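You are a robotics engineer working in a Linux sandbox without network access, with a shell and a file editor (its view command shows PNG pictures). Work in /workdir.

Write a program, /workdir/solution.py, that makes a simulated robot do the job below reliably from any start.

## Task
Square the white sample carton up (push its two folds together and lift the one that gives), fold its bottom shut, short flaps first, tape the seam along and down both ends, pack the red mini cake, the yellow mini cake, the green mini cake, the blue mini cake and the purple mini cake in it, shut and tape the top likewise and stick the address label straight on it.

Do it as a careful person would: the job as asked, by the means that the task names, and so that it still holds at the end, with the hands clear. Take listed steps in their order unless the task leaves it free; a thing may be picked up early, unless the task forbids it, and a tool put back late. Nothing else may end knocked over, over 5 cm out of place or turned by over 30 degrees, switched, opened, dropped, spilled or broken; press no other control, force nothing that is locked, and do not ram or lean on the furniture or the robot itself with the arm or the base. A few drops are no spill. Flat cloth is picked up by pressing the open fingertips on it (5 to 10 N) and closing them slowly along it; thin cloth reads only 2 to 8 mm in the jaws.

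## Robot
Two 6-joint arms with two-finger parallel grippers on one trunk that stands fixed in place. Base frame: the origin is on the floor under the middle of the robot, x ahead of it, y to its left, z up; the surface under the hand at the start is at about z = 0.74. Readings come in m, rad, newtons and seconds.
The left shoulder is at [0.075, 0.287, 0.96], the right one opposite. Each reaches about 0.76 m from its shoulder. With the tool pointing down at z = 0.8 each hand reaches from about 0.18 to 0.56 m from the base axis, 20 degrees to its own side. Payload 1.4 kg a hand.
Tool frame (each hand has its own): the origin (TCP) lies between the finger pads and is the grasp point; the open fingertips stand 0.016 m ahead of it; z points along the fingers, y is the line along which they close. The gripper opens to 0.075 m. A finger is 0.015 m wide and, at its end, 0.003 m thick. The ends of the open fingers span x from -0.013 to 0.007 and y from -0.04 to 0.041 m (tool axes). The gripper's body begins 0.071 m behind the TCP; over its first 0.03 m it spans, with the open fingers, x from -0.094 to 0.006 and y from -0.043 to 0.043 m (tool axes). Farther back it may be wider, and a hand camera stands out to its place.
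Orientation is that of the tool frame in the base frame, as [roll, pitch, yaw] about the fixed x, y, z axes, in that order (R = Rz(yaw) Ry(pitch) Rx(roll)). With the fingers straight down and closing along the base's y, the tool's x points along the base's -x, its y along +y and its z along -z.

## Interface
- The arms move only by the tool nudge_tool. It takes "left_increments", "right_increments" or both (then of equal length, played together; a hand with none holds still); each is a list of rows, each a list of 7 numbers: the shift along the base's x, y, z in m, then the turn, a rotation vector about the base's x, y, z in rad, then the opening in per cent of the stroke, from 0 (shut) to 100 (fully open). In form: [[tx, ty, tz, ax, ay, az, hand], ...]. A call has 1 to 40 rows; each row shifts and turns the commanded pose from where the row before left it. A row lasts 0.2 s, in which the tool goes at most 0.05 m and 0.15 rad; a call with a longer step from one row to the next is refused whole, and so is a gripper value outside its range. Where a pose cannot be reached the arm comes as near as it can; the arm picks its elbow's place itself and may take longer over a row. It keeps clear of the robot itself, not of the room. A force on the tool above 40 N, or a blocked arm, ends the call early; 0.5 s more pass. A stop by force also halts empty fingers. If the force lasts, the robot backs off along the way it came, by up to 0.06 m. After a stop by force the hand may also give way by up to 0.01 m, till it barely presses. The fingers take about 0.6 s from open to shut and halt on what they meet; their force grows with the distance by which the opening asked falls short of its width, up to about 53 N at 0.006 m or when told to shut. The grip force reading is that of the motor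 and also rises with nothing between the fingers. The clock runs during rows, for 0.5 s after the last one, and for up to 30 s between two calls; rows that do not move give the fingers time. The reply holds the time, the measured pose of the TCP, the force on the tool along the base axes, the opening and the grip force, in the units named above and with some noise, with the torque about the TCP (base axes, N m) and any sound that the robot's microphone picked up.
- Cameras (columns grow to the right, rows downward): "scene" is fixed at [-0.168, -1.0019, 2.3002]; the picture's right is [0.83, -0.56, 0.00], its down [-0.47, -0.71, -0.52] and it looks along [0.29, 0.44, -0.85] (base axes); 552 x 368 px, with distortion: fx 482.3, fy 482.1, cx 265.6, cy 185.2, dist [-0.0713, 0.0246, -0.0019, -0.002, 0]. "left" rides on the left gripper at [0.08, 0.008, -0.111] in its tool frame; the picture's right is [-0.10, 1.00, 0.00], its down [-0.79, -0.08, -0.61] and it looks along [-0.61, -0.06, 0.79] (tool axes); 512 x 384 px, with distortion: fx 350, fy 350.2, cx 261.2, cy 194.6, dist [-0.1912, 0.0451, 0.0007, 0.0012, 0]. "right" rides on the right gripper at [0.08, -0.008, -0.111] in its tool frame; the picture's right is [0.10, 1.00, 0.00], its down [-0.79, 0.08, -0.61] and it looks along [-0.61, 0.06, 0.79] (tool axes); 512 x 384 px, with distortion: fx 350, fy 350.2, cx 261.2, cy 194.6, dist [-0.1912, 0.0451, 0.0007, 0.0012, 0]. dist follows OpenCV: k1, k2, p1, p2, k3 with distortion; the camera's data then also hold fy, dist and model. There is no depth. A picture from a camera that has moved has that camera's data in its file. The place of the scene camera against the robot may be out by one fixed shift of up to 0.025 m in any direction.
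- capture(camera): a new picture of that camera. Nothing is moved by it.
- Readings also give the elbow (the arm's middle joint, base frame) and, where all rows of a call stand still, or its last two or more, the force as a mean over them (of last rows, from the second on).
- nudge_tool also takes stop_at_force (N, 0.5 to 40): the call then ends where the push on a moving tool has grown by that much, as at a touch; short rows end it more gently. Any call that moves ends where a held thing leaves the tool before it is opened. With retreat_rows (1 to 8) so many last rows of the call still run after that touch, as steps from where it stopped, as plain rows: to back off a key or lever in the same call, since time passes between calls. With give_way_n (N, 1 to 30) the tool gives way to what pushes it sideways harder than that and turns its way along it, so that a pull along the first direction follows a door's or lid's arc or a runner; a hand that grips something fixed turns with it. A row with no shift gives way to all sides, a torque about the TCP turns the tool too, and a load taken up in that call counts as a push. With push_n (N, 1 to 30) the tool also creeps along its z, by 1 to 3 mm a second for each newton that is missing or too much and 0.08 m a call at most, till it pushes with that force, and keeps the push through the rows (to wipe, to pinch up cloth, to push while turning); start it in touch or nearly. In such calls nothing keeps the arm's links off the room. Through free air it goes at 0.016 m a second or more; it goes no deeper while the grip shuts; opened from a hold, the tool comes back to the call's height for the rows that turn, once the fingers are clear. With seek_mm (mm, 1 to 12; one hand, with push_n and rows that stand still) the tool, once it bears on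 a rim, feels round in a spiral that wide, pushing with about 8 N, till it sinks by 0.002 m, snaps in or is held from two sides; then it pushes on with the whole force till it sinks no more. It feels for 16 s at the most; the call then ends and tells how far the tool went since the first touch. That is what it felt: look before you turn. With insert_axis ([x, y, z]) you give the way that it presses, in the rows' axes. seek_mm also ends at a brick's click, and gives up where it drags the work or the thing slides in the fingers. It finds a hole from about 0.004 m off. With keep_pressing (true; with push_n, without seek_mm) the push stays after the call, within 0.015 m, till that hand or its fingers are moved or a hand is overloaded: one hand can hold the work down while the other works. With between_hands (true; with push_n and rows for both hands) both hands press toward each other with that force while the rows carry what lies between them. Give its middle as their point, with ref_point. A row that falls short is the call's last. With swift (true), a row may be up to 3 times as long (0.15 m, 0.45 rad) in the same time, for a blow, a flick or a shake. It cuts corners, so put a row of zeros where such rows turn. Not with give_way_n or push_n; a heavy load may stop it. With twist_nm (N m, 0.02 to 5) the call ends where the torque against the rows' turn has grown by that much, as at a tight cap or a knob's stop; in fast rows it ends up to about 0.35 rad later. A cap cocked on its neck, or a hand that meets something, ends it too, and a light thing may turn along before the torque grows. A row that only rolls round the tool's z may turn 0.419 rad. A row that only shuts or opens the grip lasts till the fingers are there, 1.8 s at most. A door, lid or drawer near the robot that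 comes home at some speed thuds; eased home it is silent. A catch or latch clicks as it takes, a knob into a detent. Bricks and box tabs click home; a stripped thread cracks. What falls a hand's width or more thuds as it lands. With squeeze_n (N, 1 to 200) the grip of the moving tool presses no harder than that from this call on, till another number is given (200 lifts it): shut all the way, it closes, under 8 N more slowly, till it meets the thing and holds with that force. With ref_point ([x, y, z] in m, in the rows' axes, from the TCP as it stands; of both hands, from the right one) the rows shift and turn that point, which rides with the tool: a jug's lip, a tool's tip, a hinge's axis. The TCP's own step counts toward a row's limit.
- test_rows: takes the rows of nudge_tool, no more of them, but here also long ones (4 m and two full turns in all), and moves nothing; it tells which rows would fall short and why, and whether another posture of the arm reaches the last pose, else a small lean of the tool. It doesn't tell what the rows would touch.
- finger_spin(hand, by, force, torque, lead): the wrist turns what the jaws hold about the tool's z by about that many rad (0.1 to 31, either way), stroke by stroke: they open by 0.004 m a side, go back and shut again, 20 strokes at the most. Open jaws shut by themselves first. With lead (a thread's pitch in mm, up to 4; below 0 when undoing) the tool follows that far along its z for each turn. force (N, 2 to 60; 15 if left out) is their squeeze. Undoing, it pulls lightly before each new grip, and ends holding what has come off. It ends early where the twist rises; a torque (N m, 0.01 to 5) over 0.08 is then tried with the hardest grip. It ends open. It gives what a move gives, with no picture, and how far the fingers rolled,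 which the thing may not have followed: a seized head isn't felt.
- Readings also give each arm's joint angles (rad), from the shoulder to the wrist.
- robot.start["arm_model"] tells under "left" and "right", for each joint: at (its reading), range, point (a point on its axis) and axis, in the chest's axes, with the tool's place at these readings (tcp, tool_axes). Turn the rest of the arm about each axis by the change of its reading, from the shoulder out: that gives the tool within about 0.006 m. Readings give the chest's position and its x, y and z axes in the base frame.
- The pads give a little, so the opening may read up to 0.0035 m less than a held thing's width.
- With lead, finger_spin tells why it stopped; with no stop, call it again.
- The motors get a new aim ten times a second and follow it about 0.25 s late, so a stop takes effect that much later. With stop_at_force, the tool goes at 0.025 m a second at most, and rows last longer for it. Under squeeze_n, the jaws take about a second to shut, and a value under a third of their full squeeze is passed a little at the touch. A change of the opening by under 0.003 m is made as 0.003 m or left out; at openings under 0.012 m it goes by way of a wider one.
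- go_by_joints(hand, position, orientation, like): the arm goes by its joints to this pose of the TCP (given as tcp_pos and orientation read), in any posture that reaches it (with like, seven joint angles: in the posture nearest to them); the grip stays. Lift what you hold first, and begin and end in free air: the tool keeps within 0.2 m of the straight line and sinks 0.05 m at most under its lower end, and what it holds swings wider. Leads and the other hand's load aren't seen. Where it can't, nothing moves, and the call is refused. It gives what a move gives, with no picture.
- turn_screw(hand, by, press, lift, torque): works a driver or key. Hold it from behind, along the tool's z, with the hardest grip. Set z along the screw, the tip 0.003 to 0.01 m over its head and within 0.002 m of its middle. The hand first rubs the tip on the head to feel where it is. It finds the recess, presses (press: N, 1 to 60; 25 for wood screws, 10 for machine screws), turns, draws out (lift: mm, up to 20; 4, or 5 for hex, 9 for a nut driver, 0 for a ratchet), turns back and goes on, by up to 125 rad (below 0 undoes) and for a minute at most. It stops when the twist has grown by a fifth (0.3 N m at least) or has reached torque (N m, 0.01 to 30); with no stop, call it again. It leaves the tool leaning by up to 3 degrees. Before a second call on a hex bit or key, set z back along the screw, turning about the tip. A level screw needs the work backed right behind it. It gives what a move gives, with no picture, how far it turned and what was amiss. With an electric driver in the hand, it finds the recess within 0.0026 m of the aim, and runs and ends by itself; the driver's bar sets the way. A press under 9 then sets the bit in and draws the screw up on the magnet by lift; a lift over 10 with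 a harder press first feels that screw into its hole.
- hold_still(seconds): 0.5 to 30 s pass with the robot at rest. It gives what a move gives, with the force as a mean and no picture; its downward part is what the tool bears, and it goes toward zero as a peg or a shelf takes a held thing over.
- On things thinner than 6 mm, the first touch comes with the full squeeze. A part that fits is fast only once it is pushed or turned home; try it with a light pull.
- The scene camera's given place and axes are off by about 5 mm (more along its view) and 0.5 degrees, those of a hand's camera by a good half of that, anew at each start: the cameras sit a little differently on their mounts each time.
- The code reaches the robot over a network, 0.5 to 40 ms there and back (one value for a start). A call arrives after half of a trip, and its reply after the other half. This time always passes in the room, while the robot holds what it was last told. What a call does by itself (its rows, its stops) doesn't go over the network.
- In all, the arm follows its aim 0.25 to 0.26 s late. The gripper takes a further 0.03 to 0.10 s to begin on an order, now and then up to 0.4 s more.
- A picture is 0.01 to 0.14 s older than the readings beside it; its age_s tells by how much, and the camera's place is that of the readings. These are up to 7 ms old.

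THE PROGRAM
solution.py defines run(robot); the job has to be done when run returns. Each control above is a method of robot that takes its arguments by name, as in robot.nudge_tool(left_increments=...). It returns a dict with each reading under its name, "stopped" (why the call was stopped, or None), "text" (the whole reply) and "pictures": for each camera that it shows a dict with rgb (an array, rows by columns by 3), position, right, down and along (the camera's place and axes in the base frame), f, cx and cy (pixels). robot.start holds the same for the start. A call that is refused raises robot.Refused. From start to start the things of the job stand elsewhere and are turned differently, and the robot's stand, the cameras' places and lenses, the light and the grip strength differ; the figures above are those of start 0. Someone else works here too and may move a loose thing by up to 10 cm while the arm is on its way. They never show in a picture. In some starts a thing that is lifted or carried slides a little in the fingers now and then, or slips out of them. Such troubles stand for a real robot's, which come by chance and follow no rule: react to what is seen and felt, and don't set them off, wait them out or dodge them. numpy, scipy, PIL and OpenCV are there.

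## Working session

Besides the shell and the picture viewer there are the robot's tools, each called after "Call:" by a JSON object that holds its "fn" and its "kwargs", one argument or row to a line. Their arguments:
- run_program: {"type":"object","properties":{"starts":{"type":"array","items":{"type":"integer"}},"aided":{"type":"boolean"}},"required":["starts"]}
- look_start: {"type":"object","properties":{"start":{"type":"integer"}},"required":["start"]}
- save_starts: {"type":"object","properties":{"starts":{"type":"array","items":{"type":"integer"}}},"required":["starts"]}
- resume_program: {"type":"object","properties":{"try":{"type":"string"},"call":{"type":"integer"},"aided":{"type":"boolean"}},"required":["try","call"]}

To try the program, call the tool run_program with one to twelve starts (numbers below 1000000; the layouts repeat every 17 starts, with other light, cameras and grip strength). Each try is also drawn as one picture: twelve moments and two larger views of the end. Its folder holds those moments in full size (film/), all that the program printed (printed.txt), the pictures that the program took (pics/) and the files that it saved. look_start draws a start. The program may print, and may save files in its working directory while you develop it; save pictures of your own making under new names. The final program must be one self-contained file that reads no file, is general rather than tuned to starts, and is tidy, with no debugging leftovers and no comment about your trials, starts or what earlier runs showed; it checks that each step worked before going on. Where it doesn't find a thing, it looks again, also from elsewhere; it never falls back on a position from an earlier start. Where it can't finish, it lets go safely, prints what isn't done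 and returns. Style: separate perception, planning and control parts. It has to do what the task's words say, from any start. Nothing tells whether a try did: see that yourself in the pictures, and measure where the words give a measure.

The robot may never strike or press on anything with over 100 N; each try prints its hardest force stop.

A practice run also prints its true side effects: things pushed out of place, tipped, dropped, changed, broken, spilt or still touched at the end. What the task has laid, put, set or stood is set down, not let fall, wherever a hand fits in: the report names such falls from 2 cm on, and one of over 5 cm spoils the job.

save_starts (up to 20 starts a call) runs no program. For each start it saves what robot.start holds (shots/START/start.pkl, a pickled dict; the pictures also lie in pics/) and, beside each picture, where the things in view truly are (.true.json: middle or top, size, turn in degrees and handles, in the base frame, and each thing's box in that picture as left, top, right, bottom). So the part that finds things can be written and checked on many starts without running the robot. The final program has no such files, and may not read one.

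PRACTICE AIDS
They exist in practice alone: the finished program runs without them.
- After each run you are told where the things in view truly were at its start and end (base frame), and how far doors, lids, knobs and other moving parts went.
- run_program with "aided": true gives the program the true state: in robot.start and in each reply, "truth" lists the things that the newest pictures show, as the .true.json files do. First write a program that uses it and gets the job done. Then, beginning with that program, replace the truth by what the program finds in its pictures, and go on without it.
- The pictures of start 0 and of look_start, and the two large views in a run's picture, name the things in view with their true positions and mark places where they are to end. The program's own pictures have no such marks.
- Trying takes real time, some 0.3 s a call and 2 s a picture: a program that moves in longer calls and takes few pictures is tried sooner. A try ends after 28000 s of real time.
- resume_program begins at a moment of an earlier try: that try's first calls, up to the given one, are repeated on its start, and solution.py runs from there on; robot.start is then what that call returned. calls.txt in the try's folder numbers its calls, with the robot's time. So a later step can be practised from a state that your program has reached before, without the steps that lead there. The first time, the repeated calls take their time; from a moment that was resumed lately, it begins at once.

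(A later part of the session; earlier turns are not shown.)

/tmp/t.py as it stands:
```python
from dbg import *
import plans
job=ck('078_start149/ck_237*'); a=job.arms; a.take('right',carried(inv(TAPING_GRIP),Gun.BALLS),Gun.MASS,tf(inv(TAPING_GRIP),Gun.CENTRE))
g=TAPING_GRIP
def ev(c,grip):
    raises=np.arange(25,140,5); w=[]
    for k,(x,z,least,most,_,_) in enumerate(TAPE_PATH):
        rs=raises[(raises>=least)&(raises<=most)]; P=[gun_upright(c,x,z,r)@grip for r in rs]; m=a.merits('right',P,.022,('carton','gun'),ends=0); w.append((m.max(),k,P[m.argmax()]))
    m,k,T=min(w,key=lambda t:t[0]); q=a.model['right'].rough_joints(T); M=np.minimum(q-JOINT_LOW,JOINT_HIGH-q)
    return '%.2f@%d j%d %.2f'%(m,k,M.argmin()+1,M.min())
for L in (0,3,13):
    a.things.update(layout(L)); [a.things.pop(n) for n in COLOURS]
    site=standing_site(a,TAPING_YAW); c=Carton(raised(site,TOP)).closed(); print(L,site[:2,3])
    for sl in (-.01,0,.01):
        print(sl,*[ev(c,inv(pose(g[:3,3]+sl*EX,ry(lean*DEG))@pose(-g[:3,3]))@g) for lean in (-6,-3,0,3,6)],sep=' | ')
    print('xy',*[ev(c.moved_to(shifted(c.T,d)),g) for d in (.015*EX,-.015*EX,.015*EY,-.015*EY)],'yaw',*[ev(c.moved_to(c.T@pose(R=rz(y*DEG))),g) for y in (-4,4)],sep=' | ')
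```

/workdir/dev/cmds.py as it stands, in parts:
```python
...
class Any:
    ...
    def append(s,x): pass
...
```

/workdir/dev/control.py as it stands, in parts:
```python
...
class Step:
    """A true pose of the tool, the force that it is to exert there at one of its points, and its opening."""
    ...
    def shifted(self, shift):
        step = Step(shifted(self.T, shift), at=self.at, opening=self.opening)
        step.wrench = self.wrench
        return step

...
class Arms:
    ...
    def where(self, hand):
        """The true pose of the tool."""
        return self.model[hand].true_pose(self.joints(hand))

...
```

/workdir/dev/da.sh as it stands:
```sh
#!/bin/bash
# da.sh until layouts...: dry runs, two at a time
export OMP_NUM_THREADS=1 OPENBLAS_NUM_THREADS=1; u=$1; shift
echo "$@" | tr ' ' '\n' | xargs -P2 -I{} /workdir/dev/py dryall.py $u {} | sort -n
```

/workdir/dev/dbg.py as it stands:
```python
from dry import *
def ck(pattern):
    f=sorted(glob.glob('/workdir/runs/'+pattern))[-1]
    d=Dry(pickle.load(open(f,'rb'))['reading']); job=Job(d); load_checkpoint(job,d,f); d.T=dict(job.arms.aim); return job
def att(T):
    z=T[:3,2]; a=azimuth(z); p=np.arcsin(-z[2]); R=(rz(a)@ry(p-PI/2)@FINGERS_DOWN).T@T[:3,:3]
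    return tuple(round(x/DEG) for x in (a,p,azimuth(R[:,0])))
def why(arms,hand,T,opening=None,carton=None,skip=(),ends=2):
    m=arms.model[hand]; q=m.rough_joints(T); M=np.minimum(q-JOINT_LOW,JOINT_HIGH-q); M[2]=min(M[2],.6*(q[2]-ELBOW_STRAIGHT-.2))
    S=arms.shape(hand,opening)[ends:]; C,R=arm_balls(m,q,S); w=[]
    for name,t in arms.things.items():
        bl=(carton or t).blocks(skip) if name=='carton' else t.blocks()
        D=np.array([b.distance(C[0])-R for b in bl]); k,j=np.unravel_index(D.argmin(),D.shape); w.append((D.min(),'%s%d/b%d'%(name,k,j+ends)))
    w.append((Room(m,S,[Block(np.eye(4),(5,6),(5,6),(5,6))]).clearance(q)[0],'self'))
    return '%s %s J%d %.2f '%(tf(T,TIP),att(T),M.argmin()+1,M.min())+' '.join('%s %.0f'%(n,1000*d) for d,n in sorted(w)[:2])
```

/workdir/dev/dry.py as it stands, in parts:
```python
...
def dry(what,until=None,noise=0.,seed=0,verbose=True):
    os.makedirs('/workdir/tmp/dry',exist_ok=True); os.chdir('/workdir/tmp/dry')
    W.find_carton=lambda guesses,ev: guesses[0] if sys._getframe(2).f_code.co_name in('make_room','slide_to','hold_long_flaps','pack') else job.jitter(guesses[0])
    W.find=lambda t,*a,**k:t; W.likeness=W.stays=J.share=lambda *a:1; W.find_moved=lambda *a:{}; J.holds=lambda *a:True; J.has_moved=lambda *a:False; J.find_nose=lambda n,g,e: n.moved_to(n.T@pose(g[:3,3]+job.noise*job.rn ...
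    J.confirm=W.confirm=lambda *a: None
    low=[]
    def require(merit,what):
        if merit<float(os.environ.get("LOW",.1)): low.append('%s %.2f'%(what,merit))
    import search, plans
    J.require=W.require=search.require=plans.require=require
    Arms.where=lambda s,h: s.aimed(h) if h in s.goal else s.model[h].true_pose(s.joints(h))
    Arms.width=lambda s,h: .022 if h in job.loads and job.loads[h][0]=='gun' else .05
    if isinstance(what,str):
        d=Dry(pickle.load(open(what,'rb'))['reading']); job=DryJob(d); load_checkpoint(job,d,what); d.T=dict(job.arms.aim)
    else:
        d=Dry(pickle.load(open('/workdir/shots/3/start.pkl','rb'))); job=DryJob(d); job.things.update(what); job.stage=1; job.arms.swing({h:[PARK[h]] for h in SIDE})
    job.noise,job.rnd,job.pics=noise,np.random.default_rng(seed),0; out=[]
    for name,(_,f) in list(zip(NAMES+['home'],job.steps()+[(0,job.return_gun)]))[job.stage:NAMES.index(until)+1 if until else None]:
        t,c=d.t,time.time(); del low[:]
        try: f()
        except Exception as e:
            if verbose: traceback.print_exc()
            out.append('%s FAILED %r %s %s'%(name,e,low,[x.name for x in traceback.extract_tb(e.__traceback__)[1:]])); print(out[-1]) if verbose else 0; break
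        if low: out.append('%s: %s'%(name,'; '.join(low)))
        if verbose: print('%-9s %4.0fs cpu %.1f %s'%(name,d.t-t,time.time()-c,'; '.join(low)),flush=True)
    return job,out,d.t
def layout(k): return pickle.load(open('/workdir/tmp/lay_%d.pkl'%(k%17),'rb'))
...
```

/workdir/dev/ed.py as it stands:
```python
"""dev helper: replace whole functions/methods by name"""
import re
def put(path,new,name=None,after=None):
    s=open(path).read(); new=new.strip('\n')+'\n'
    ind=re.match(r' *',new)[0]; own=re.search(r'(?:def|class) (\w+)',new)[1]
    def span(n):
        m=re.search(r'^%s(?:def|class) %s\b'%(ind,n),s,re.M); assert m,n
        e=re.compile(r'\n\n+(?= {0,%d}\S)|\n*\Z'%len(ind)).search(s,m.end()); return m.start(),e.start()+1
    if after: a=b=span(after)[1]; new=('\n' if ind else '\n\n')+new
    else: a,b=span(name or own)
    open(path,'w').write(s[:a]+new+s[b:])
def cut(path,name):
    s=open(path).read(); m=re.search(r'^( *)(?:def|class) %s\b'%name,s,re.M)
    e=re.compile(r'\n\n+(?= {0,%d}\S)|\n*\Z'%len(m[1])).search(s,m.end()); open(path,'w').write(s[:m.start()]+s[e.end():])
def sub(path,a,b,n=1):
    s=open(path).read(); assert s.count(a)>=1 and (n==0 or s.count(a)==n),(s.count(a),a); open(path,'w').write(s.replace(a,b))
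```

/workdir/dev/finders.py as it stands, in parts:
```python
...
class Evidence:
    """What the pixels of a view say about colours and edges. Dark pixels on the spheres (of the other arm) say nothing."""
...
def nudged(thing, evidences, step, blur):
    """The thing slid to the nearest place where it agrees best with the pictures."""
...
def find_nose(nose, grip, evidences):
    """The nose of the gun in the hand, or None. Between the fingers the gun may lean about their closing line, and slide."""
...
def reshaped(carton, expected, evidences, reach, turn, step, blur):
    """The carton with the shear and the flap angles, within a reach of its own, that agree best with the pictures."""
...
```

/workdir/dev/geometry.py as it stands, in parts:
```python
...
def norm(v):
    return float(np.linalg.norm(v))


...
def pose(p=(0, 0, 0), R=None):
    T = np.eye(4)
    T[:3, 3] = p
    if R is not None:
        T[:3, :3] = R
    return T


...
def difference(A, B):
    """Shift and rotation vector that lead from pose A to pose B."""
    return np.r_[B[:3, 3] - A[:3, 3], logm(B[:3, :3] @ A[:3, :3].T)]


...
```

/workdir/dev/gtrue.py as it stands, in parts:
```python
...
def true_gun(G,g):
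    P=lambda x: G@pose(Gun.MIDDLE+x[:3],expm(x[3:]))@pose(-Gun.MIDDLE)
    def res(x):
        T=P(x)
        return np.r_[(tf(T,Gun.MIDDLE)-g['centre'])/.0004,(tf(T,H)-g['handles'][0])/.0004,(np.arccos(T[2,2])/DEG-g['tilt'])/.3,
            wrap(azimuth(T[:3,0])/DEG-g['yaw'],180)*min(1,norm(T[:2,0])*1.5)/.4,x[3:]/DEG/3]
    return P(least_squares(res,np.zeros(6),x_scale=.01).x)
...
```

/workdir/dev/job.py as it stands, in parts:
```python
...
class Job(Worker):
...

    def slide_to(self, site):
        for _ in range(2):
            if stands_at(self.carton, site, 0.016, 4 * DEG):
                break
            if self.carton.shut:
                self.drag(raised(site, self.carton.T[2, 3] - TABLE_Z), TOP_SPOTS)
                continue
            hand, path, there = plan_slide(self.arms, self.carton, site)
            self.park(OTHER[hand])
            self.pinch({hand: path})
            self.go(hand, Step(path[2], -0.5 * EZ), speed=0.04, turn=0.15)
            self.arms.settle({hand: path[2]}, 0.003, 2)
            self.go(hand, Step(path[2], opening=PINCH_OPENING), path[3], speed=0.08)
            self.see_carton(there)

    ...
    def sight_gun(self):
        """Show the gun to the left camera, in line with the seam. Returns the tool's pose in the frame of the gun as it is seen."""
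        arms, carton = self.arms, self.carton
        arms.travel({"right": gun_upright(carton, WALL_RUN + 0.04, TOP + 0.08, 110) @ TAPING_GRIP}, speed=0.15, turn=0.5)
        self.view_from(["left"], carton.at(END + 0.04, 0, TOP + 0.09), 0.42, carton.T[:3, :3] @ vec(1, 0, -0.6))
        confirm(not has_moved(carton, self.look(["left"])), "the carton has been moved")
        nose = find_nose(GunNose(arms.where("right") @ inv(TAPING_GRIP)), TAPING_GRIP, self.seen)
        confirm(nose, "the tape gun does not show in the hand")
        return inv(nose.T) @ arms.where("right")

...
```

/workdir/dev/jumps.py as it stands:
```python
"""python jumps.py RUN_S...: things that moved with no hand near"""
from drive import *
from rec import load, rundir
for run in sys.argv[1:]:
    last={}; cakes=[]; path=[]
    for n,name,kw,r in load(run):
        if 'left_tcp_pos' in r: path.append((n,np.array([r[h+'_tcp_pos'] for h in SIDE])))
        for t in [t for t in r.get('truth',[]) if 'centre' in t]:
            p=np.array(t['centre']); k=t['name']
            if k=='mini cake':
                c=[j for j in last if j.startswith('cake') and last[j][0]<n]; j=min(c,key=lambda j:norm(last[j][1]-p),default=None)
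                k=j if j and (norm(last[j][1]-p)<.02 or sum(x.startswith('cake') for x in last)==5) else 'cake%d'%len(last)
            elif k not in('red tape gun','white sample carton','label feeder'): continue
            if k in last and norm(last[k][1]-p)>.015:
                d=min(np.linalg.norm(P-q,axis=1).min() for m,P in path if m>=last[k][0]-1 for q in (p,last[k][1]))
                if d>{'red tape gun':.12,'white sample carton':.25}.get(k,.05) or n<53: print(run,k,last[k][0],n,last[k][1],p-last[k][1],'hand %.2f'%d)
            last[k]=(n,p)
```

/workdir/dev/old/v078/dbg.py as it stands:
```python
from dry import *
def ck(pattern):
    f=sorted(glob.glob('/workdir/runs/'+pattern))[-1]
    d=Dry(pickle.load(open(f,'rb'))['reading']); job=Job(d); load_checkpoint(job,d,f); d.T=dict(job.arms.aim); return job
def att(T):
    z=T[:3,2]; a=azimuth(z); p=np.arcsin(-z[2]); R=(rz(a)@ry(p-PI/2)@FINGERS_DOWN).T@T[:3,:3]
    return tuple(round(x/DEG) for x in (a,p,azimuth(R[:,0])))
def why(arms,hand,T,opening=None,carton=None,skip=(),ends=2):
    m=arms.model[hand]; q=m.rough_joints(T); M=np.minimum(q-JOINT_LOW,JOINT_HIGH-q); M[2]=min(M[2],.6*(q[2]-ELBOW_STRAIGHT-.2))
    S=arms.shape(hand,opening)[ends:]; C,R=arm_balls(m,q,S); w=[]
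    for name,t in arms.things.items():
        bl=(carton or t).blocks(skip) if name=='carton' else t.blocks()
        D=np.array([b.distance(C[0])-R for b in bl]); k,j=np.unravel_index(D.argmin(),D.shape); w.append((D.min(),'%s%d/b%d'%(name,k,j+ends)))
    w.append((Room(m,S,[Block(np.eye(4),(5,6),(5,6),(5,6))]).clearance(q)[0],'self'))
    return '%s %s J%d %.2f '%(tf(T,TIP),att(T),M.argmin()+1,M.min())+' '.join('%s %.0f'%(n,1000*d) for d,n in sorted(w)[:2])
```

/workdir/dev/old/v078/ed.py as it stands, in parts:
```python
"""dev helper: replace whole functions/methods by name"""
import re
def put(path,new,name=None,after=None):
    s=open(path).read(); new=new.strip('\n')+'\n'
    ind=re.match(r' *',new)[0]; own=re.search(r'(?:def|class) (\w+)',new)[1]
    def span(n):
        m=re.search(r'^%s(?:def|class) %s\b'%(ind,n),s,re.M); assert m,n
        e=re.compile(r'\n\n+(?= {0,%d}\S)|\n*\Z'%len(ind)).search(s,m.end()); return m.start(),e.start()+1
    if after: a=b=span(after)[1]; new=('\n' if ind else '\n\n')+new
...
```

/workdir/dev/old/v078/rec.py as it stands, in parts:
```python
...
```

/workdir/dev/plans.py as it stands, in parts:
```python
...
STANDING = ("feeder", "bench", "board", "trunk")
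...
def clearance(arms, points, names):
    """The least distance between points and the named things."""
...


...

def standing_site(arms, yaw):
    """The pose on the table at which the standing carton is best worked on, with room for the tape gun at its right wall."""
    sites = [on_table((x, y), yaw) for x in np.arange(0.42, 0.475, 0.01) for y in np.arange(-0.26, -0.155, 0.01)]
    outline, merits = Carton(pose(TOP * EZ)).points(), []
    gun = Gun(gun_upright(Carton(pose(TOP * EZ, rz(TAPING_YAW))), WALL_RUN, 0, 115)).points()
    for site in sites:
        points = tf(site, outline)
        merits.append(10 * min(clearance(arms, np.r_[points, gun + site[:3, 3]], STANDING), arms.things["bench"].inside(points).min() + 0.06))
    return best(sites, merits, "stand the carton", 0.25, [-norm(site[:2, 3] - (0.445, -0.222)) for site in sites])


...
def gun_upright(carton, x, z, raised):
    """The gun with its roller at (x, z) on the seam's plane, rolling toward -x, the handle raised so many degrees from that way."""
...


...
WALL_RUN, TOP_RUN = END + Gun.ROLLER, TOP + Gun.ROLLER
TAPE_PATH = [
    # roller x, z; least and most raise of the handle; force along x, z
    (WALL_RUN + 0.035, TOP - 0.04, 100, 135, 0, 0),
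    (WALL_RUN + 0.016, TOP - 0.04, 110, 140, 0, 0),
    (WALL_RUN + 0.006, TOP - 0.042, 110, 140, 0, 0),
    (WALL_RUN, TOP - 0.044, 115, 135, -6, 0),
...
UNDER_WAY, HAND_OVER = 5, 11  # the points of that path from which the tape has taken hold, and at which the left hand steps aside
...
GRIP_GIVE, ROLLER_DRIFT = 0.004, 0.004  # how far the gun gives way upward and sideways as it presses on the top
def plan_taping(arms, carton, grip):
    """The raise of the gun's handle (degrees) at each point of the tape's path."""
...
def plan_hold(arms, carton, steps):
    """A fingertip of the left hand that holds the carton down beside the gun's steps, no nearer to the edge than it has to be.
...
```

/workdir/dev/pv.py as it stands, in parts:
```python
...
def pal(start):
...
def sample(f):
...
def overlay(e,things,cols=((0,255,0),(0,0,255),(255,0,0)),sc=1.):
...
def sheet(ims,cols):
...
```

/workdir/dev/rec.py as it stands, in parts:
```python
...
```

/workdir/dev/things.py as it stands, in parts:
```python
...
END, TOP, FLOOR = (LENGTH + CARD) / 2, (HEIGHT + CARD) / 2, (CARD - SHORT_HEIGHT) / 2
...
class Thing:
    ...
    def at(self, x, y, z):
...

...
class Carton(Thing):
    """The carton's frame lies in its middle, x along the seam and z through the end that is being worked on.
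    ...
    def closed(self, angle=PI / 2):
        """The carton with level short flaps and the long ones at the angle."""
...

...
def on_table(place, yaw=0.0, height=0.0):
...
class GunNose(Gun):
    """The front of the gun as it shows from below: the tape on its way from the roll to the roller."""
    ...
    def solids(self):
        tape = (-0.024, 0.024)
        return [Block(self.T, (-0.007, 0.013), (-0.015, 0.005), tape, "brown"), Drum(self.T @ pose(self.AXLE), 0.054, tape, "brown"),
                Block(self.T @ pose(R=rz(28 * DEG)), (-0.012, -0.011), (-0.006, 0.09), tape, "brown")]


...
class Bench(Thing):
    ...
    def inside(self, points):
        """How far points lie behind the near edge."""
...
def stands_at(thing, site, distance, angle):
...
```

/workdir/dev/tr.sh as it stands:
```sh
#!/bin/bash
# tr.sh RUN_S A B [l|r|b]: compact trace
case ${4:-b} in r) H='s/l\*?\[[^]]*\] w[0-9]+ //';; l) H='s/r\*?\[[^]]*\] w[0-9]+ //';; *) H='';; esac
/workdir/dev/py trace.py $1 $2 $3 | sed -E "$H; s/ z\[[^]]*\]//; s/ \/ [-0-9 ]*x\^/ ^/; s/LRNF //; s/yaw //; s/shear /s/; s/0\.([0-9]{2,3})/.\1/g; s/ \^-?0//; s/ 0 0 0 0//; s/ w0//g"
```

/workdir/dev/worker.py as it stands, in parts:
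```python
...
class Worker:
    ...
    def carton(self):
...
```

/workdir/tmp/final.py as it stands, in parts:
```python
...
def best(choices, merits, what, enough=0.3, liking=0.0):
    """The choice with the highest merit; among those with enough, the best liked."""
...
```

```bash
cd /workdir/dev; export OMP_NUM_THREADS=1 OPENBLAS_NUM_THREADS=1; cat > /tmp/t2.py <<'E'
exec(open('/tmp/t.py').read().split('for L in')[0])
a.things.update(layout(3)); [a.things.pop(n) for n in (*COLOURS,'gun')]
got=[]; plans.require=lambda m,w: got.append(m)
def hold(carton,grip=g):
    R=carton.T[:3,:3]; a.things['carton']=carton
    def step(x,z,r,fx=0.,fz=0.):
        T=shifted(gun_upright(carton,x,z,r),-ROLLER_DRIFT*(fz<-2 and x<.05)*R[:,1]); return Step(T@grip,R@vec(fx,0,fz),inv(grip)[:3,3])
    steps=[step(x,z,r,fx,fz) for (x,z,_,_,fx,fz),r in zip(TAPE_PATH,plan_taping(a,carton,grip))]; t=got[-1]
    cuts=[step(-WALL_RUN,TAPE_PATH[-1][1],r,4,0) for r in (42,50,56,62)]; off=step(-WALL_RUN-.025,TAPE_PATH[-1][1],42)
    h=plan_hold(a,carton,steps[HAND_OVER:]+cuts+[off]); return '%.2f/%.2f y%.0f'%(t,got[-1],1000*tf(inv(carton.T)@h,TIP)[1])
for z in (TOP,TOP+FLAP):
 for yaw in (-62,-59,-56,-53,-50):
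  print(yaw,*[hold(Carton(on_table((x,y),yaw*DEG,z)).closed()) for x,y in ((.425,-.22),(.445,-.22),(.465,-.22),(.445,-.24),(.445,-.2))],sep=' | ')
E
./py /tmp/t2.py; grep -h "^SEE.*\(slide_to\|hold_long\)" ../runs/07[2348]*/log.txt | awk '{print $2,$3,$6,$7,$10}' | tr '\n' ';'
```

```text
-62 | 0.24/0.32 y46 | 0.24/0.27 y46 | 0.24/0.17 y68 | 0.24/0.26 y68 | 0.24/0.26 y46
-59 | 0.24/0.36 y46 | 0.24/0.33 y46 | 0.24/0.26 y68 | 0.24/0.31 y68 | 0.24/0.33 y46
-56 | 0.18/0.36 y46 | 0.24/0.34 y46 | 0.24/0.32 y61 | 0.20/0.33 y46 | 0.24/0.36 y46
-53 | 0.08/0.36 y46 | 0.20/0.35 y46 | 0.19/0.33 y46 | 0.15/0.33 y46 | 0.24/0.36 y46
-50 | -0.02/0.36 y46 | 0.15/0.36 y46 | 0.14/0.34 y46 | 0.11/0.34 y46 | 0.18/0.36 y46
Traceback (most recent call last):
  File "/tmp/t2.py", line 13, in <module>
    print(yaw,*[hold(Carton(on_table((x,y),yaw*DEG,z)).closed()) for x,y in ((.425,-.22),(.445,-.22),(.465,-.22),(.445,-.24),(.445,-.2))],sep=' | ')
                ~~~~^^^^^^^^^^^^^^^^^^^^^^^^^^^^^^^^^^^^^^^^^^^^
  File "/tmp/t2.py", line 10, in hold
    h=plan_hold(a,carton,steps[HAND_OVER:]+cuts+[off]); return '%.2f/%.2f y%.0f'%(t,got[-1],1000*tf(inv(carton.T)@h,TIP)[1])
  File "/workdir/dev/plans.py", line 477, in plan_hold
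    own = arms.commanded_spheres("left", [Step(T, -HOLDING_FORCE * EZ) for T in poses], 0)
  File "/workdir/dev/mover.py", line 43, in commanded_spheres
    return arm_balls(self.model[hand], [self.command_joints(hand, step) for step in steps], hand_balls(hand, opening))
  File "/workdir/dev/planning.py", line 37, in arm_balls
    s, q = -SIDE[model.hand], np.atleast_2d(postures) + model.zeros
                              ~~~~~~~~~~~~~~~~~~~~~~~~^~~~~~~~~~~~~
ValueError: operands could not be broadcast together with shapes (1,0) (6,) 
259 slide_to 0.439 -0.219 -54.5;268 hold_long_flaps 0.438 -0.217 -52.6;684 slide_to 0.438 -0.222 -52.6;694 hold_long_flaps 0.436 -0.217 -53.4;243 slide_to 0.437 -0.221 -54.1;253 hold_long_flaps 0.435 -0.218 -54.5;234 hold_long_flaps 0.447 -0.217 -55.6;625 slide_to 0.453 -0.22 -53.4;632 hold_long_flaps 0.451 -0.216 -53.0;711 hold_long_flaps 0.452 -0.217 -53.0;267 slide_to 0.44 -0.222 -54.9;276 hold_long_flaps 0.439 -0.218 -55.3;348 hold_long_flaps 0.443 -0.22 -54.1;747 slide_to 0.443 -0.222 -53.0;757 hold_long_flaps 0.442 -0.219 -53.4;258 slide_to 0.448 -0.221 -54.5;268 hold_long_flaps 0.448 -0.219 -54.1;639 slide_to 0.452 -0.219 -53.8;647 hold_long_flaps 0.452 -0.218 -53.0;235 slide_to 0.441 -0.219 -53.8;245 hold_long_flaps 0.439 -0.215 -53.4;575 slide_to 0.446 -0.217 -53.0;584 hold_long_flaps 0.446 -0.215 -53.4;258 slide_to 0.454 -0.218 -52.6;267 hold_long_flaps 0.449 -0.216 -52.2;333 hold_long_flaps 0.447 -0.218 -52.6;399 hold_long_flaps 0.451 -0.218 -54.1;748 slide_to 0.45 -0.222 -53.4;758 hold_long_flaps 0.45 -0.219 -53.0;245 hold_long_flaps 0.441 -0.217 -58.6;296 slide_to 0.452 -0.228 -53.8;306 hold_long_flaps 0.452 -0.224 -54.5;400 hold_long_flaps 0.452 -0.22 -51.9;787 slide_to 0.453 -0.22 -52.6;794 hold_long_flaps 0.451 -0.217 -52.6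;841 hold_long_flaps 0.451 -0.214 -53.0;936 hold_long_flaps 0.452 -0.217 -51.9;
```

```bash
cd /workdir/dev; export OMP_NUM_THREADS=1 OPENBLAS_NUM_THREADS=1; cat > /tmp/e.py <<'E'
from ed import *
put('plans.py','''def standing_site(arms, yaw):
    """The pose on the table at which the standing carton is best worked on."""
    sites = [on_table((x, y), yaw) for x in np.arange(0.42, 0.475, 0.01) for y in np.arange(-0.26, -0.155, 0.01)]
    outline, merits = Carton(pose(TOP * EZ)).points(), []
    for site in sites:
        points = tf(site, outline)
        merits.append(10 * min(clearance(arms, points, STANDING), arms.things["bench"].inside(points).min() + 0.06))
    return best(sites, merits, "stand the carton", 0.25, [-norm(site[:2, 3] - (0.445, -0.222)) for site in sites])
''')
sub('job.py','''    def slide_to(self, site):
        for _ in range(2):
            if stands_at(self.carton, site, 0.016, 4 * DEG):''','''    def slide_to(self, site):
        slack = 0.75 ** self.retry
        for _ in range(2):
            if stands_at(self.carton, site, 0.016 * slack, 4 * DEG * slack):''')
E
./py /tmp/e.py; sed -i 's/for z in (TOP,TOP+FLAP):/for z in (HEIGHT\/2+FLAP,):/; s/(-62,-59,-56,-53,-50)/(-59,-56,-53,-50)/' /tmp/t2.py; ./py /tmp/t2.py;  LOW=.02 NOISE=.6 ./da.sh - 0 3
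```

```text
-59 | 0.24/0.26 y61 | 0.24/0.15 y68 | 0.24/0.03 y54 | 0.24/0.10 y54 | 0.24/0.13 y68
-56 | 0.18/0.32 y46 | 0.24/0.22 y54 | 0.24/0.11 y46 | 0.24/0.18 y54 | 0.24/0.26 y61
-53 | 0.08/0.33 y46 | 0.24/0.25 y46 | 0.24/0.21 y46 | 0.24/0.21 y46 | 0.24/0.31 y46
-50 | -0.02/0.34 y46 | 0.18/0.29 y46 | 0.24/0.25 y46 | 0.21/0.25 y46 | 0.18/0.33 y46
0 gun [ 0.4  -0.65] 4 carton [ 0.36 -0.23] -110 981s 
3 gun [ 0.46 -0.62] 13 carton [ 0.37 -0.21] -87 979s 
```

Call:
{"fn": "run_program", "kwargs": {
  "starts": [150,163],
  "aided": true
}}

```text
start 150: the program ran to its end; ended at 1357 s after 746 calls; force stops 0; side effects: none; picture: runs/082_start150/film.png
truly, at the start (base frame, m): white sample carton middle [0.502, -0.12, 0.742], turned -71.0 degrees; mini cake middle [0.448, 0.067, 0.76], turned 42.0 degrees; white sample carton inside top [0.46, -0.134, 0.828], turned -71.0 degrees; mini cake middle [0.576, 0.317, 0.76], turned 179.0 degrees; mini cake middle [0.388, 0.172, 0.76], turned -175.0 degrees; mini cake middle [0.41, 0.265, 0.76], turned 33.0 degrees; mini cake middle [0.536, 0.11, 0.76], turned -46.0 degrees; address label middle [0.689, 0.163, 0.815], turned -47.0 degrees; white sample carton left bottom flap middle [0.406, -0.116, 0.749], turned to 0.0 degrees (shut 90.0, open 0.0); white sample carton front bottom flap middle [0.413, -0.15, 0.742], turned to 0.0 degrees (shut 90.0, open 0.0); white sample carton left wall middle [0.491, -0.087, 0.749], turned to 2.0 degrees (shut 90.0, open 0.0); white sample carton back bottom flap middle [0.468, -0.311, 0.752], turned to 0.0 degrees (shut 90.0, open 0.0); white sample carton left top flap middle [0.576, -0.058, 0.749], turned to 0.0 degrees (shut 90.0, open 0.0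); white sample carton front top flap middle [0.591, -0.09, 0.742], turned to 0.0 degrees (shut 90.0, open 0.0); label feeder middle [0.708, 0.181, 0.777], turned -47.0 degrees; white sample carton back wall middle [0.557, -0.281, 0.752], turned to 178.0 degrees (shut 90.0, open 0.0)
truly, at the end (base frame, m): white sample carton middle [0.523, -0.168, 0.792], turned -53.0 degrees; address label middle [0.44, -0.21, 0.845], turned -146.0 degrees; white sample carton back top flap middle [0.419, -0.246, 0.843], turned to 90.2 degrees (shut 90.0, open 0.0); white sample carton back wall middle [0.384, -0.272, 0.792], turned to 90.1 degrees (shut 90.0, open 0.0); white sample carton right top flap middle [0.501, -0.283, 0.839], turned to 90.0 degrees (shut 90.0, open 0.0); white sample carton left top flap middle [0.407, -0.157, 0.839], turned to 90.0 degrees (shut 90.0, open 0.0); white sample carton right wall middle [0.527, -0.318, 0.792], turned to 89.9 degrees (shut 90.0, open 0.0); white sample carton front top flap middle [0.489, -0.194, 0.843], turned to 90.2 degrees (shut 90.0, open 0.0); white sample carton left wall middle [0.381, -0.123, 0.792], turned to 89.9 degrees (shut 90.0, open 0.0)
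truly, parts that move: white sample carton left bottom flap turns from 90 (shut) to 0 (open) degrees: 0 at the start, -0.7 to 103.6 on the way, 89.7 at the end; white sample carton front bottom flap turns from 90 (shut) to 0 (open) degrees: 0 at the start, -53.8 to 90.3 on the way, 90 at the end; white sample carton left wall turns from 90 (shut) to 0 (open) degrees: 2 at the start, 2 to 135 on the way, 89.9 at the end; white sample carton back bottom flap turns from 90 (shut) to 0 (open) degrees: 0 at the start, -52.7 to 90.3 on the way, 90 at the end; white sample carton left top flap turns from 90 (shut) to 0 (open) degrees: 0 at the start, -1.5 to 105.9 on the way, 90 at the end; white sample carton front top flap turns from 90 (shut) to 0 (open) degrees: 0 at the start, -43.2 to 90.3 on the way, 90.2 at the end; white sample carton back wall turns from 90 (shut) to 0 (open) degrees: 178 at the start, 45 to 178 on the way, 90.1 at the end; white sample carton back top flap turns from 90 (shut) to 0 (open) degrees: 0 at the start, -53.6 to 90.3 on the way, 90.2 at the end
reached end

start 163: the program ran to its end; ended at 1346 s after 765 calls; force stops 0; side effects: none; picture: runs/082_start163/film.png
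truly, at the start (base frame, m): white sample carton middle [0.434, -0.293, 0.742], turned -46.0 degrees; mini cake middle [0.266, 0.2, 0.76], turned 76.0 degrees; white sample carton inside top [0.402, -0.324, 0.828], turned -46.0 degrees; mini cake middle [0.264, 0.007, 0.76], turned 45.0 degrees; mini cake middle [0.364, -0.081, 0.76], turned -24.0 degrees; mini cake middle [0.468, 0.163, 0.76], turned 174.0 degrees; mini cake middle [0.428, 0.062, 0.76], turned -34.0 degrees; address label middle [0.558, 0.041, 0.815], turned -101.0 degrees; white sample carton left wall middle [0.409, -0.268, 0.749], turned to 2.0 degrees (shut 90.0, open 0.0); white sample carton left bottom flap middle [0.345, -0.331, 0.749], turned to 0.0 degrees (shut 90.0, open 0.0); white sample carton left top flap middle [0.474, -0.206, 0.749], turned to 0.0 degrees (shut 90.0, open 0.0); white sample carton front bottom flap middle [0.366, -0.359, 0.742], turned to 0.0 degrees (shut 90.0, open 0.0); white sample carton front top flap middle [0.501, -0.228, 0.742], turned to 0.0 degrees (shut 90.0, open 0.0); white sample carton back wall middle [0.552, -0.415, 0.752], turned to 178.0 degrees (shut 90.0, open 0.0); white sample carton back bottom flap middle [0.485, -0.481, 0.752], turned to 0.0 degrees (shut 90.0, open 0.0); white sample carton back top flap middle [0.619, -0.35, 0.752], turned to 0.0 degrees (shut 90.0, open 0.0)
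truly, at the end (base frame, m): white sample carton middle [0.522, -0.164, 0.792], turned -52.0 degrees; address label middle [0.44, -0.204, 0.845], turned -142.0 degrees; white sample carton back top flap middle [0.419, -0.245, 0.843], turned to 90.2 degrees (shut 90.0, open 0.0); white sample carton back wall middle [0.385, -0.271, 0.792], turned to 90.4 degrees (shut 90.0, open 0.0); white sample carton right top flap middle [0.502, -0.28, 0.839], turned to 90.0 degrees (shut 90.0, open 0.0); white sample carton left top flap middle [0.406, -0.156, 0.839], turned to 90.0 degrees (shut 90.0, open 0.0); white sample carton right wall middle [0.528, -0.314, 0.792], turned to 89.6 degrees (shut 90.0, open 0.0); white sample carton front top flap middle [0.488, -0.191, 0.843], turned to 90.2 degrees (shut 90.0, open 0.0); red tape gun middle [0.48, -0.678, 0.769], turned 46.0 degrees; white sample carton left wall middle [0.379, -0.122, 0.792], turned to 89.6 degrees (shut 90.0, open 0.0)
truly, parts that move: white sample carton left wall turns from 90 (shut) to 0 (open) degrees: 2 at the start, 2 to 135 on the way, 89.6 at the end; white sample carton left bottom flap turns from 90 (shut) to 0 (open) degrees: 0 at the start, 0 to 103.5 on the way, 89.7 at the end; white sample carton left top flap turns from 90 (shut) to 0 (open) degrees: 0 at the start, -0.2 to 103.3 on the way, 90 at the end; white sample carton front bottom flap turns from 90 (shut) to 0 (open) degrees: 0 at the start, -53.2 to 90.3 on the way, 90 at the end; white sample carton front top flap turns from 90 (shut) to 0 (open) degrees: 0 at the start, -52.6 to 90.3 on the way, 90.2 at the end; white sample carton back wall turns from 90 (shut) to 0 (open) degrees: 178 at the start, 45 to 178 on the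 way, 90.4 at the end; white sample carton back bottom flap turns from 90 (shut) to 0 (open) degrees: 0 at the start, -42.5 to 90.3 on the way, 90 at the end; white sample carton back top flap turns from 90 (shut) to 0 (open) degrees: 0 at the start, -53 to 90.3 on the way, 90.2 at the end
Trouble: the fingertip has slipped off the fold.
reached end
```

```bash
cd /workdir/dev; export OMP_NUM_THREADS=1 OPENBLAS_NUM_THREADS=1; cat > lg.sh <<'E'
#!/bin/bash
for d in /workdir/runs/$1*; do echo "== $d"; grep "^TEXT\|TROUBLE\|^TAPE\|^MOVED\|^SIGHT\|^HOLD\|^MISFIT\|^FOUND\|Trace$2" $d/log.txt | grep -v "heard: rip$" | cut -c1-230; grep "^DONE" $d/log.txt | tail -1; done
E
chmod +x lg.sh; ./lg.sh 082; ./py glean.py 82_150 82_163 | sed 's#/-\?[0-9]*/#/#g' | tr '\t' ' '
```

```text
== /workdir/runs/082_start150
MISFIT 0.28
FOUND gun [ 0.6  -0.47] [-3 2 0.6] carton [ 0.53 -0.2 ] [0 1 -0.0] feeder [0.7  0.18] [-3 0 -1.0] red [0.45 0.07] [-1 1 0.0] yellow [0.58 0.32] [-0 -1 0.0] green [0.39 0.17] [-1 1 0.0] blue [0.41 0.27] [-0 0 0.0] purple [0.54 0.11
SIGHT 248 [-3.391  0.     6.994] like 0.96 true [-4.489 -3.215  2.685] gap 0.046
HOLD -5.4
TEXT 271 heard: rip, rip
TEXT 284 heard: snap
TAPE 1.00 0.048 0.048 True
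SIGHT 629 [-4.252  0.     4.965] like 0.90 true [-6.479 -3.687 -0.87 ] gap 0.044
HOLD -5.9
TEXT 653 heard: rip, rip
TEXT 665 heard: snap
TAPE 1.00 0.048 0.048 True
DONE 725 label t=1328 real=2096 cpu=164
== /workdir/runs/082_start163
MISFIT 0.25
FOUND gun [ 0.47 -0.68] [-6 -1 -0.3] carton [ 0.49 -0.36] [-3 -1 -0.2] feeder [0.57 0.03] [-3 -4 -0.5] red [0.27 0.2 ] [1 -3 0.0] yellow [0.26 0.01] [-1 -1 0.0] green [ 0.36 -0.08] [-2 -2 0.0] blue [0.47 0.16] [-3 -4 0.0] purple [
TROUBLE 113 the fingertip has slipped off the fold < upend:167 square:127 buckle:89 on_fold:52 confirm:21
SIGHT 292 [-2.192  0.     4.062] like 0.97 true [-4.01   0.523  1.189] gap 0.044
HOLD -6.1
TEXT 328 heard: snap
TAPE 1.00 0.048 0.048 True
SIGHT 651 [-5.192 -0.     4.014] like 0.90 true [-5.087 -0.992 -3.004] gap 0.046
HOLD -5.6
TEXT 684 heard: snap
TAPE 1.00 0.048 0.048 True
DONE 742 label t=1318 real=2117 cpu=174
82_150 256 6/4* 6/3* 6/8* 6/7* 5/8* 2/8* 5/8* 6/7* 1/0* 5/2* 8/1*
82_150 637 5/5* 5/5* 4/8* 3/8* 1/9* 6/9* 3/8* 4/7* 2/3* 4/2* 4/1*
82_163 300 2/1* 4/2 1/4* 5/6* 2/6* 4/7* 6/8* 7/7* 5/2* 7/2* 7/1*
82_163 656 9/4* 10/4* 7/7* 11/8* 4/8* 7/9* 6/9* 7/8* 7/3* 7/2 8/3*
```

```bash
cd /workdir/dev; export OMP_NUM_THREADS=1 OPENBLAS_NUM_THREADS=1; cat > /tmp/v.py <<'E'
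from pv import *
from gtrue import true_gun
ims=[]
for f in sorted(glob.glob('/workdir/runs/08[012]*/see_*sight*')):
    d=sample(f); st=int(f.split('_start')[1].split('/')[0]); P,b=pal(st); e=Evidence(d['ev'][0].view,P['left']); G=GunNose(d['expected'].T); c=d['things']['carton']; t=d['true']
    T=GunNose(c.T@inv(t.T)@true_gun(G.T,d['gun'])); N=find_nose(G,TAPING_GRIP,[e])
    c2=nudged(nudged(c,[e],.002,2),[e],.001,1.3); c3=reshaped(c2,c,[e],4*DEG,2*DEG,.001,1.3)
    y=lambda p:1000*tf(inv(c.T),p)[1]
    print(st,'nose err y_c %.1f'%(y(N.T[:3,3])-y(T.T[:3,3])),'carton end %.1f %.1f'%(y(c2.at(END,0,0)),y(c3.at(END,0,0))),'at nose %.1f'%y(c3.at(END+.05,0,0)),'mid %.1f'%y(c3.at(0,0,0)),'eye',tf(inv(c.T),e.view.eye),'true-est',(inv(c.T)@t.T)[:2,3]*1000,'%.1f'%(difference(c.T,t.T)[5]/DEG))
    if '082' in f: ims.append(overlay(e,[c,T],sc=1.5))
sheet(ims,2)
E
./py /tmp/v.py
```

```text
149 nose err y_c 1.3 carton end 3.0 2.2 at nose 2.8 mid 0.5 eye [-0.239  0.021  0.279] true-est [3.435 6.406] 1.6
149 nose err y_c 6.0 carton end 7.2 6.6 at nose 7.6 mid 4.1 eye [-0.147  0.106  0.322] true-est [3.379 6.432] 1.6
149 nose err y_c 2.2 carton end -1.3 0.8 at nose 0.8 mid 0.8 eye [-0.215  0.012  0.325] true-est [3.459 6.321] 1.6
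149 nose err y_c -2.3 carton end -3.0 -4.7 at nose -6.0 mid -1.4 eye [-0.219  0.021  0.327] true-est [3.584 6.251] 0.5
150 nose err y_c -4.5 carton end -0.0 -1.0 at nose -1.3 mid -0.2 eye [-0.213  0.05   0.327] true-est [3.211 1.322] 0.0
150 nose err y_c -5.8 carton end -3.4 -3.4 at nose -4.1 mid -1.8 eye [-0.212  0.05   0.326] true-est [1.915 0.068] -0.2
163 nose err y_c -2.8 carton end 0.2 0.2 at nose 0.6 mid -0.6 eye [-0.238 -0.045  0.254] true-est [-0.188  6.625] 0.9
163 nose err y_c -7.0 carton end -4.3 -4.5 at nose -5.1 mid -2.8 eye [-0.213  0.052  0.328] true-est [2.396 3.937] -0.1
```

View /workdir/tmp/m.png

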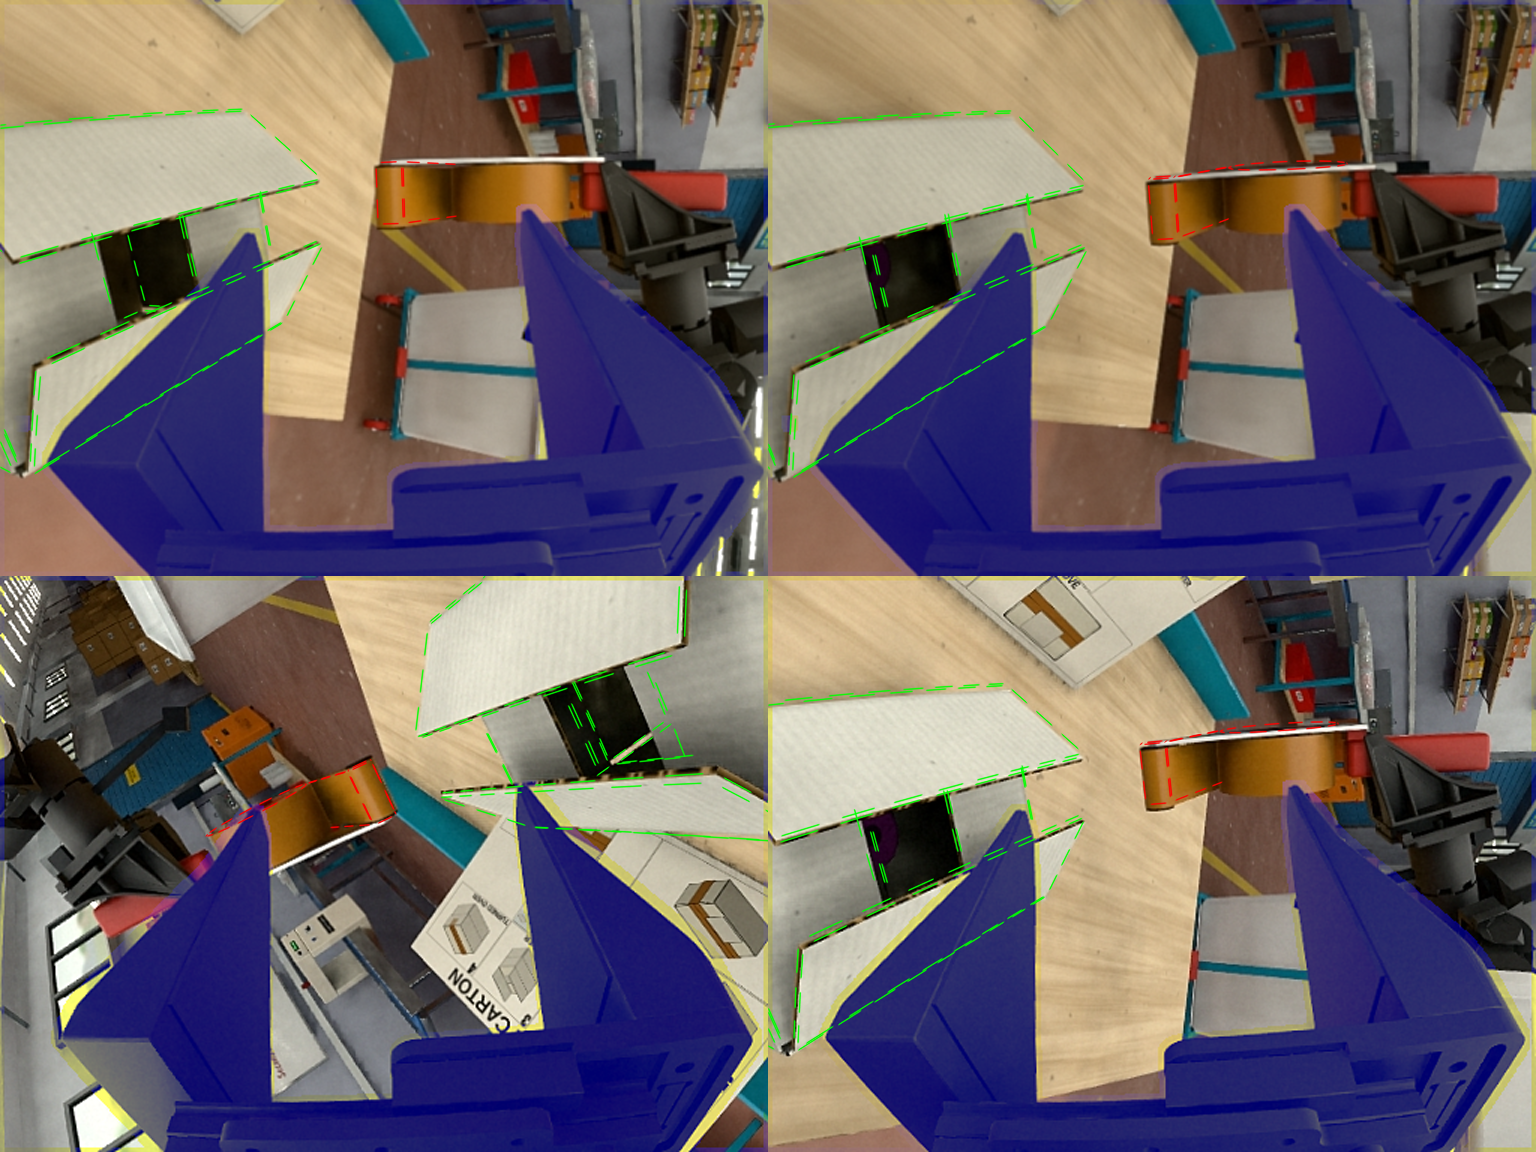

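```bash
cd /workdir/dev; export OMP_NUM_THREADS=1 OPENBLAS_NUM_THREADS=1; cat > /tmp/e.py <<'E'
from ed import *
sub('things.py','tape = (-0.024, 0.024)','tape = (-0.022, 0.026)')
put('finders.py','''def seam_offset(carton, evidences):
    """How far to the side of its known place the right end of the seam shows, which is the camera's own error."""
    seen = nudged(nudged(carton, evidences, 0.002, 2), evidences, 0.001, 1.3)
    return np.clip(tf(inv(carton.T), seen.at(END, 0, 0))[1], -0.006, 0.006) * carton.T[:3, 1]
''',after='find_nose')
sub('job.py','return inv(nose.T) @ arms.where("right")','return inv(shifted(nose.T, -seam_offset(carton, self.seen))) @ arms.where("right")')
sub('dry.py',"J.has_moved=lambda *a:False;","J.has_moved=lambda *a:False; J.seam_offset=lambda *a:0*EX;")
E
./py /tmp/e.py; ./tr.sh 82_163 100 116 b | cut -c1-170; grep "^SEE\|RECOVER\|TROUBLE" ../runs/082_start163/log.txt | head -7 | cut -c1-170; for r in 150 163; do ./py jumps.py 82_$r | tail -3; done
```

```text
100 l*[323 -162 934] w75 r*[320 -420 991] w75 [.402 -.34 .747] -97.2 s88.0
101 l[323 -162 934] w75 r[320 -420 991] w75 [.402 -.34 .747] -97.2 s88.0
104 l*[423 -125 791] r*[371 -569 790] [.402 -.341 .748] -97.0 s88.0
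105 l*[426 -127 755] r*[373 -571 754] [.402 -.341 .747] -97.1 s88.0
106 l*[426 -126 752] r*[372 -568 749] [.402 -.341 .747] -97.1 s88.0
107 l*[422 -122 737] r*[372 -568 739] [.402 -.341 .748] -97.0 s88.0
108 l*[423 -126 738] r*[371 -550 740] [.402 -.34 .748] -97.1 s88.0
109 l*[423 -126 738] r*[373 -550 744] [.402 -.34 .748] -97.1 s88.0
110 l*[423 -126 738] r*[373 -551 747] [.402 -.34 .748] -97.1 s88.0
111 l*[423 -137 741] r*[374 -541 751] [.402 -.336 .748] -97.2 s88.0
112 l*[422 -139 741] r*[374 -538 751] [.402 -.336 .748] -97.2 s88.0
113 l*[375 -238 801] r*[381 -427 796] [.392 -.389 .748] -94.8 s88.0
115 l*[376 -238 803] r*[381 -429 793] [.392 -.388 .747] -94.8 s88.0
116 l*[377 -238 802] r[381 -429 793] [.392 -.388 .747] -94.8 s88.0
SEE 74 drag at [ 0.412 -0.336  0.747] yaw -82.4 z[-0.99 -0.13  0.  ] shear 86.7 LRNF 0 0 0 0 / 0 0 0 0 off 37 -1 17.6 like 0.99 ERR -4 0 0.2 z-0 sh-1.3 fl 0 0 0 -0
SEE 82 drag at [ 0.4   -0.343  0.745] yaw -96.9 z[-0.99  0.12  0.  ] shear 88.0 LRNF 0 0 0 0 / 0 0 0 0 off 25 -8 3.1 like 1.00 ERR -2 -3 0.3 z-2 sh0.0 fl 0 0 0 -0
SEE 103 make_room at [ 0.399 -0.343  0.745] yaw -96.9 z[-0.99  0.12  0.  ] shear 88.0 LRNF 0 0 0 0 / 0 0 0 0 off -1 0 0.0 like 1.00 ERR -3 -3 0.3 z-2 sh0.0 fl 0 0 0 -0
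TROUBLE 113 the fingertip has slipped off the fold < upend:167 square:127 buckle:89 on_fold:52 confirm:21
RECOVER 114
SEE 128 recover at [ 0.387 -0.389  0.747] yaw -94.7 z[-1.    0.08  0.  ] shear 86.7 LRNF 0 0 0 0 / 0 0 0 0 off -12 -46 2.3 like 0.99 ERR -5 -1 0.2 z-0 sh-1.3 fl -0 0 0 -0
SEE 136 drag at [ 0.379 -0.337  0.747] yaw -100.0 z[-0.98  0.17  0.  ] shear 86.7 LRNF 0 0 0 0 / 0 0 0 0 off 4 -2 0.0 like 1.00 ERR -3 -0 -0.0 z-0 sh-1.3 fl -0 0 0 -0
82_163 cake5 423 424 [0.348 0.002 0.76 ] [-0.084  0.005  0.   ] hand 0.08
82_163 cake2 423 424 [0.428 0.062 0.76 ] [-0.08 -0.06  0.  ] hand 0.12
82_163 cake5 497 498 [ 0.46  -0.18   0.766] [-0.1    0.005  0.001] hand 0.31
```

```bash
cd /workdir/runs; grep "^THING" 06[7-9]*/log.txt 07*/log.txt 08*/log.txt | awk '{ if ($5=="NONE" || $5*$5+$6*$6>15*15) print }' | cut -c1-120; grep "^MOVED" 0[678]*/log.txt | cut -c1-100; cat ../dev/jumps.py
```

```text
069_start110/log.txt:THING 655 purple off -3 19 0.0 like 0.80 ERR -7 6 -0.0
072_start146/log.txt:THING 442 yellow off NONE like 0.00 ERR NONE
072_start146/log.txt:THING 488 yellow off NONE like 0.03 ERR NONE
072_start146/log.txt:THING 581 yellow off NONE like 0.03 ERR NONE
068_start16/log.txt:MOVED yellow -40 -138 0.0
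068_start16/log.txt:MOVED gun 27 95 -23.5
068_start21/log.txt:MOVED gun 125 107 -13.0
"""python jumps.py RUN_S...: things that moved with no hand near"""
from drive import *
from rec import load, rundir
for run in sys.argv[1:]:
    last={}; cakes=[]; path=[]
    for n,name,kw,r in load(run):
        if 'left_tcp_pos' in r: path.append((n,np.array([r[h+'_tcp_pos'] for h in SIDE])))
        for t in [t for t in r.get('truth',[]) if 'centre' in t]:
            p=np.array(t['centre']); k=t['name']
            if k=='mini cake':
                c=[j for j in last if j.startswith('cake') and last[j][0]<n]; j=min(c,key=lambda j:norm(last[j][1]-p),default=None)
                k=j if j and (norm(last[j][1]-p)<.02 or sum(x.startswith('cake') for x in last)==5) else 'cake%d'%len(last)
            elif k not in('red tape gun','white sample carton','label feeder'): continue
            if k in last and norm(last[k][1]-p)>.015:
                d=min(np.linalg.norm(P-q,axis=1).min() for m,P in path if m>=last[k][0]-1 for q in (p,last[k][1]))
                if d>{'red tape gun':.12,'white sample carton':.25}.get(k,.05) or n<53: print(run,k,last[k][0],n,last[k][1],p-last[k][1],'hand %.2f'%d)
            last[k]=(n,p)
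```

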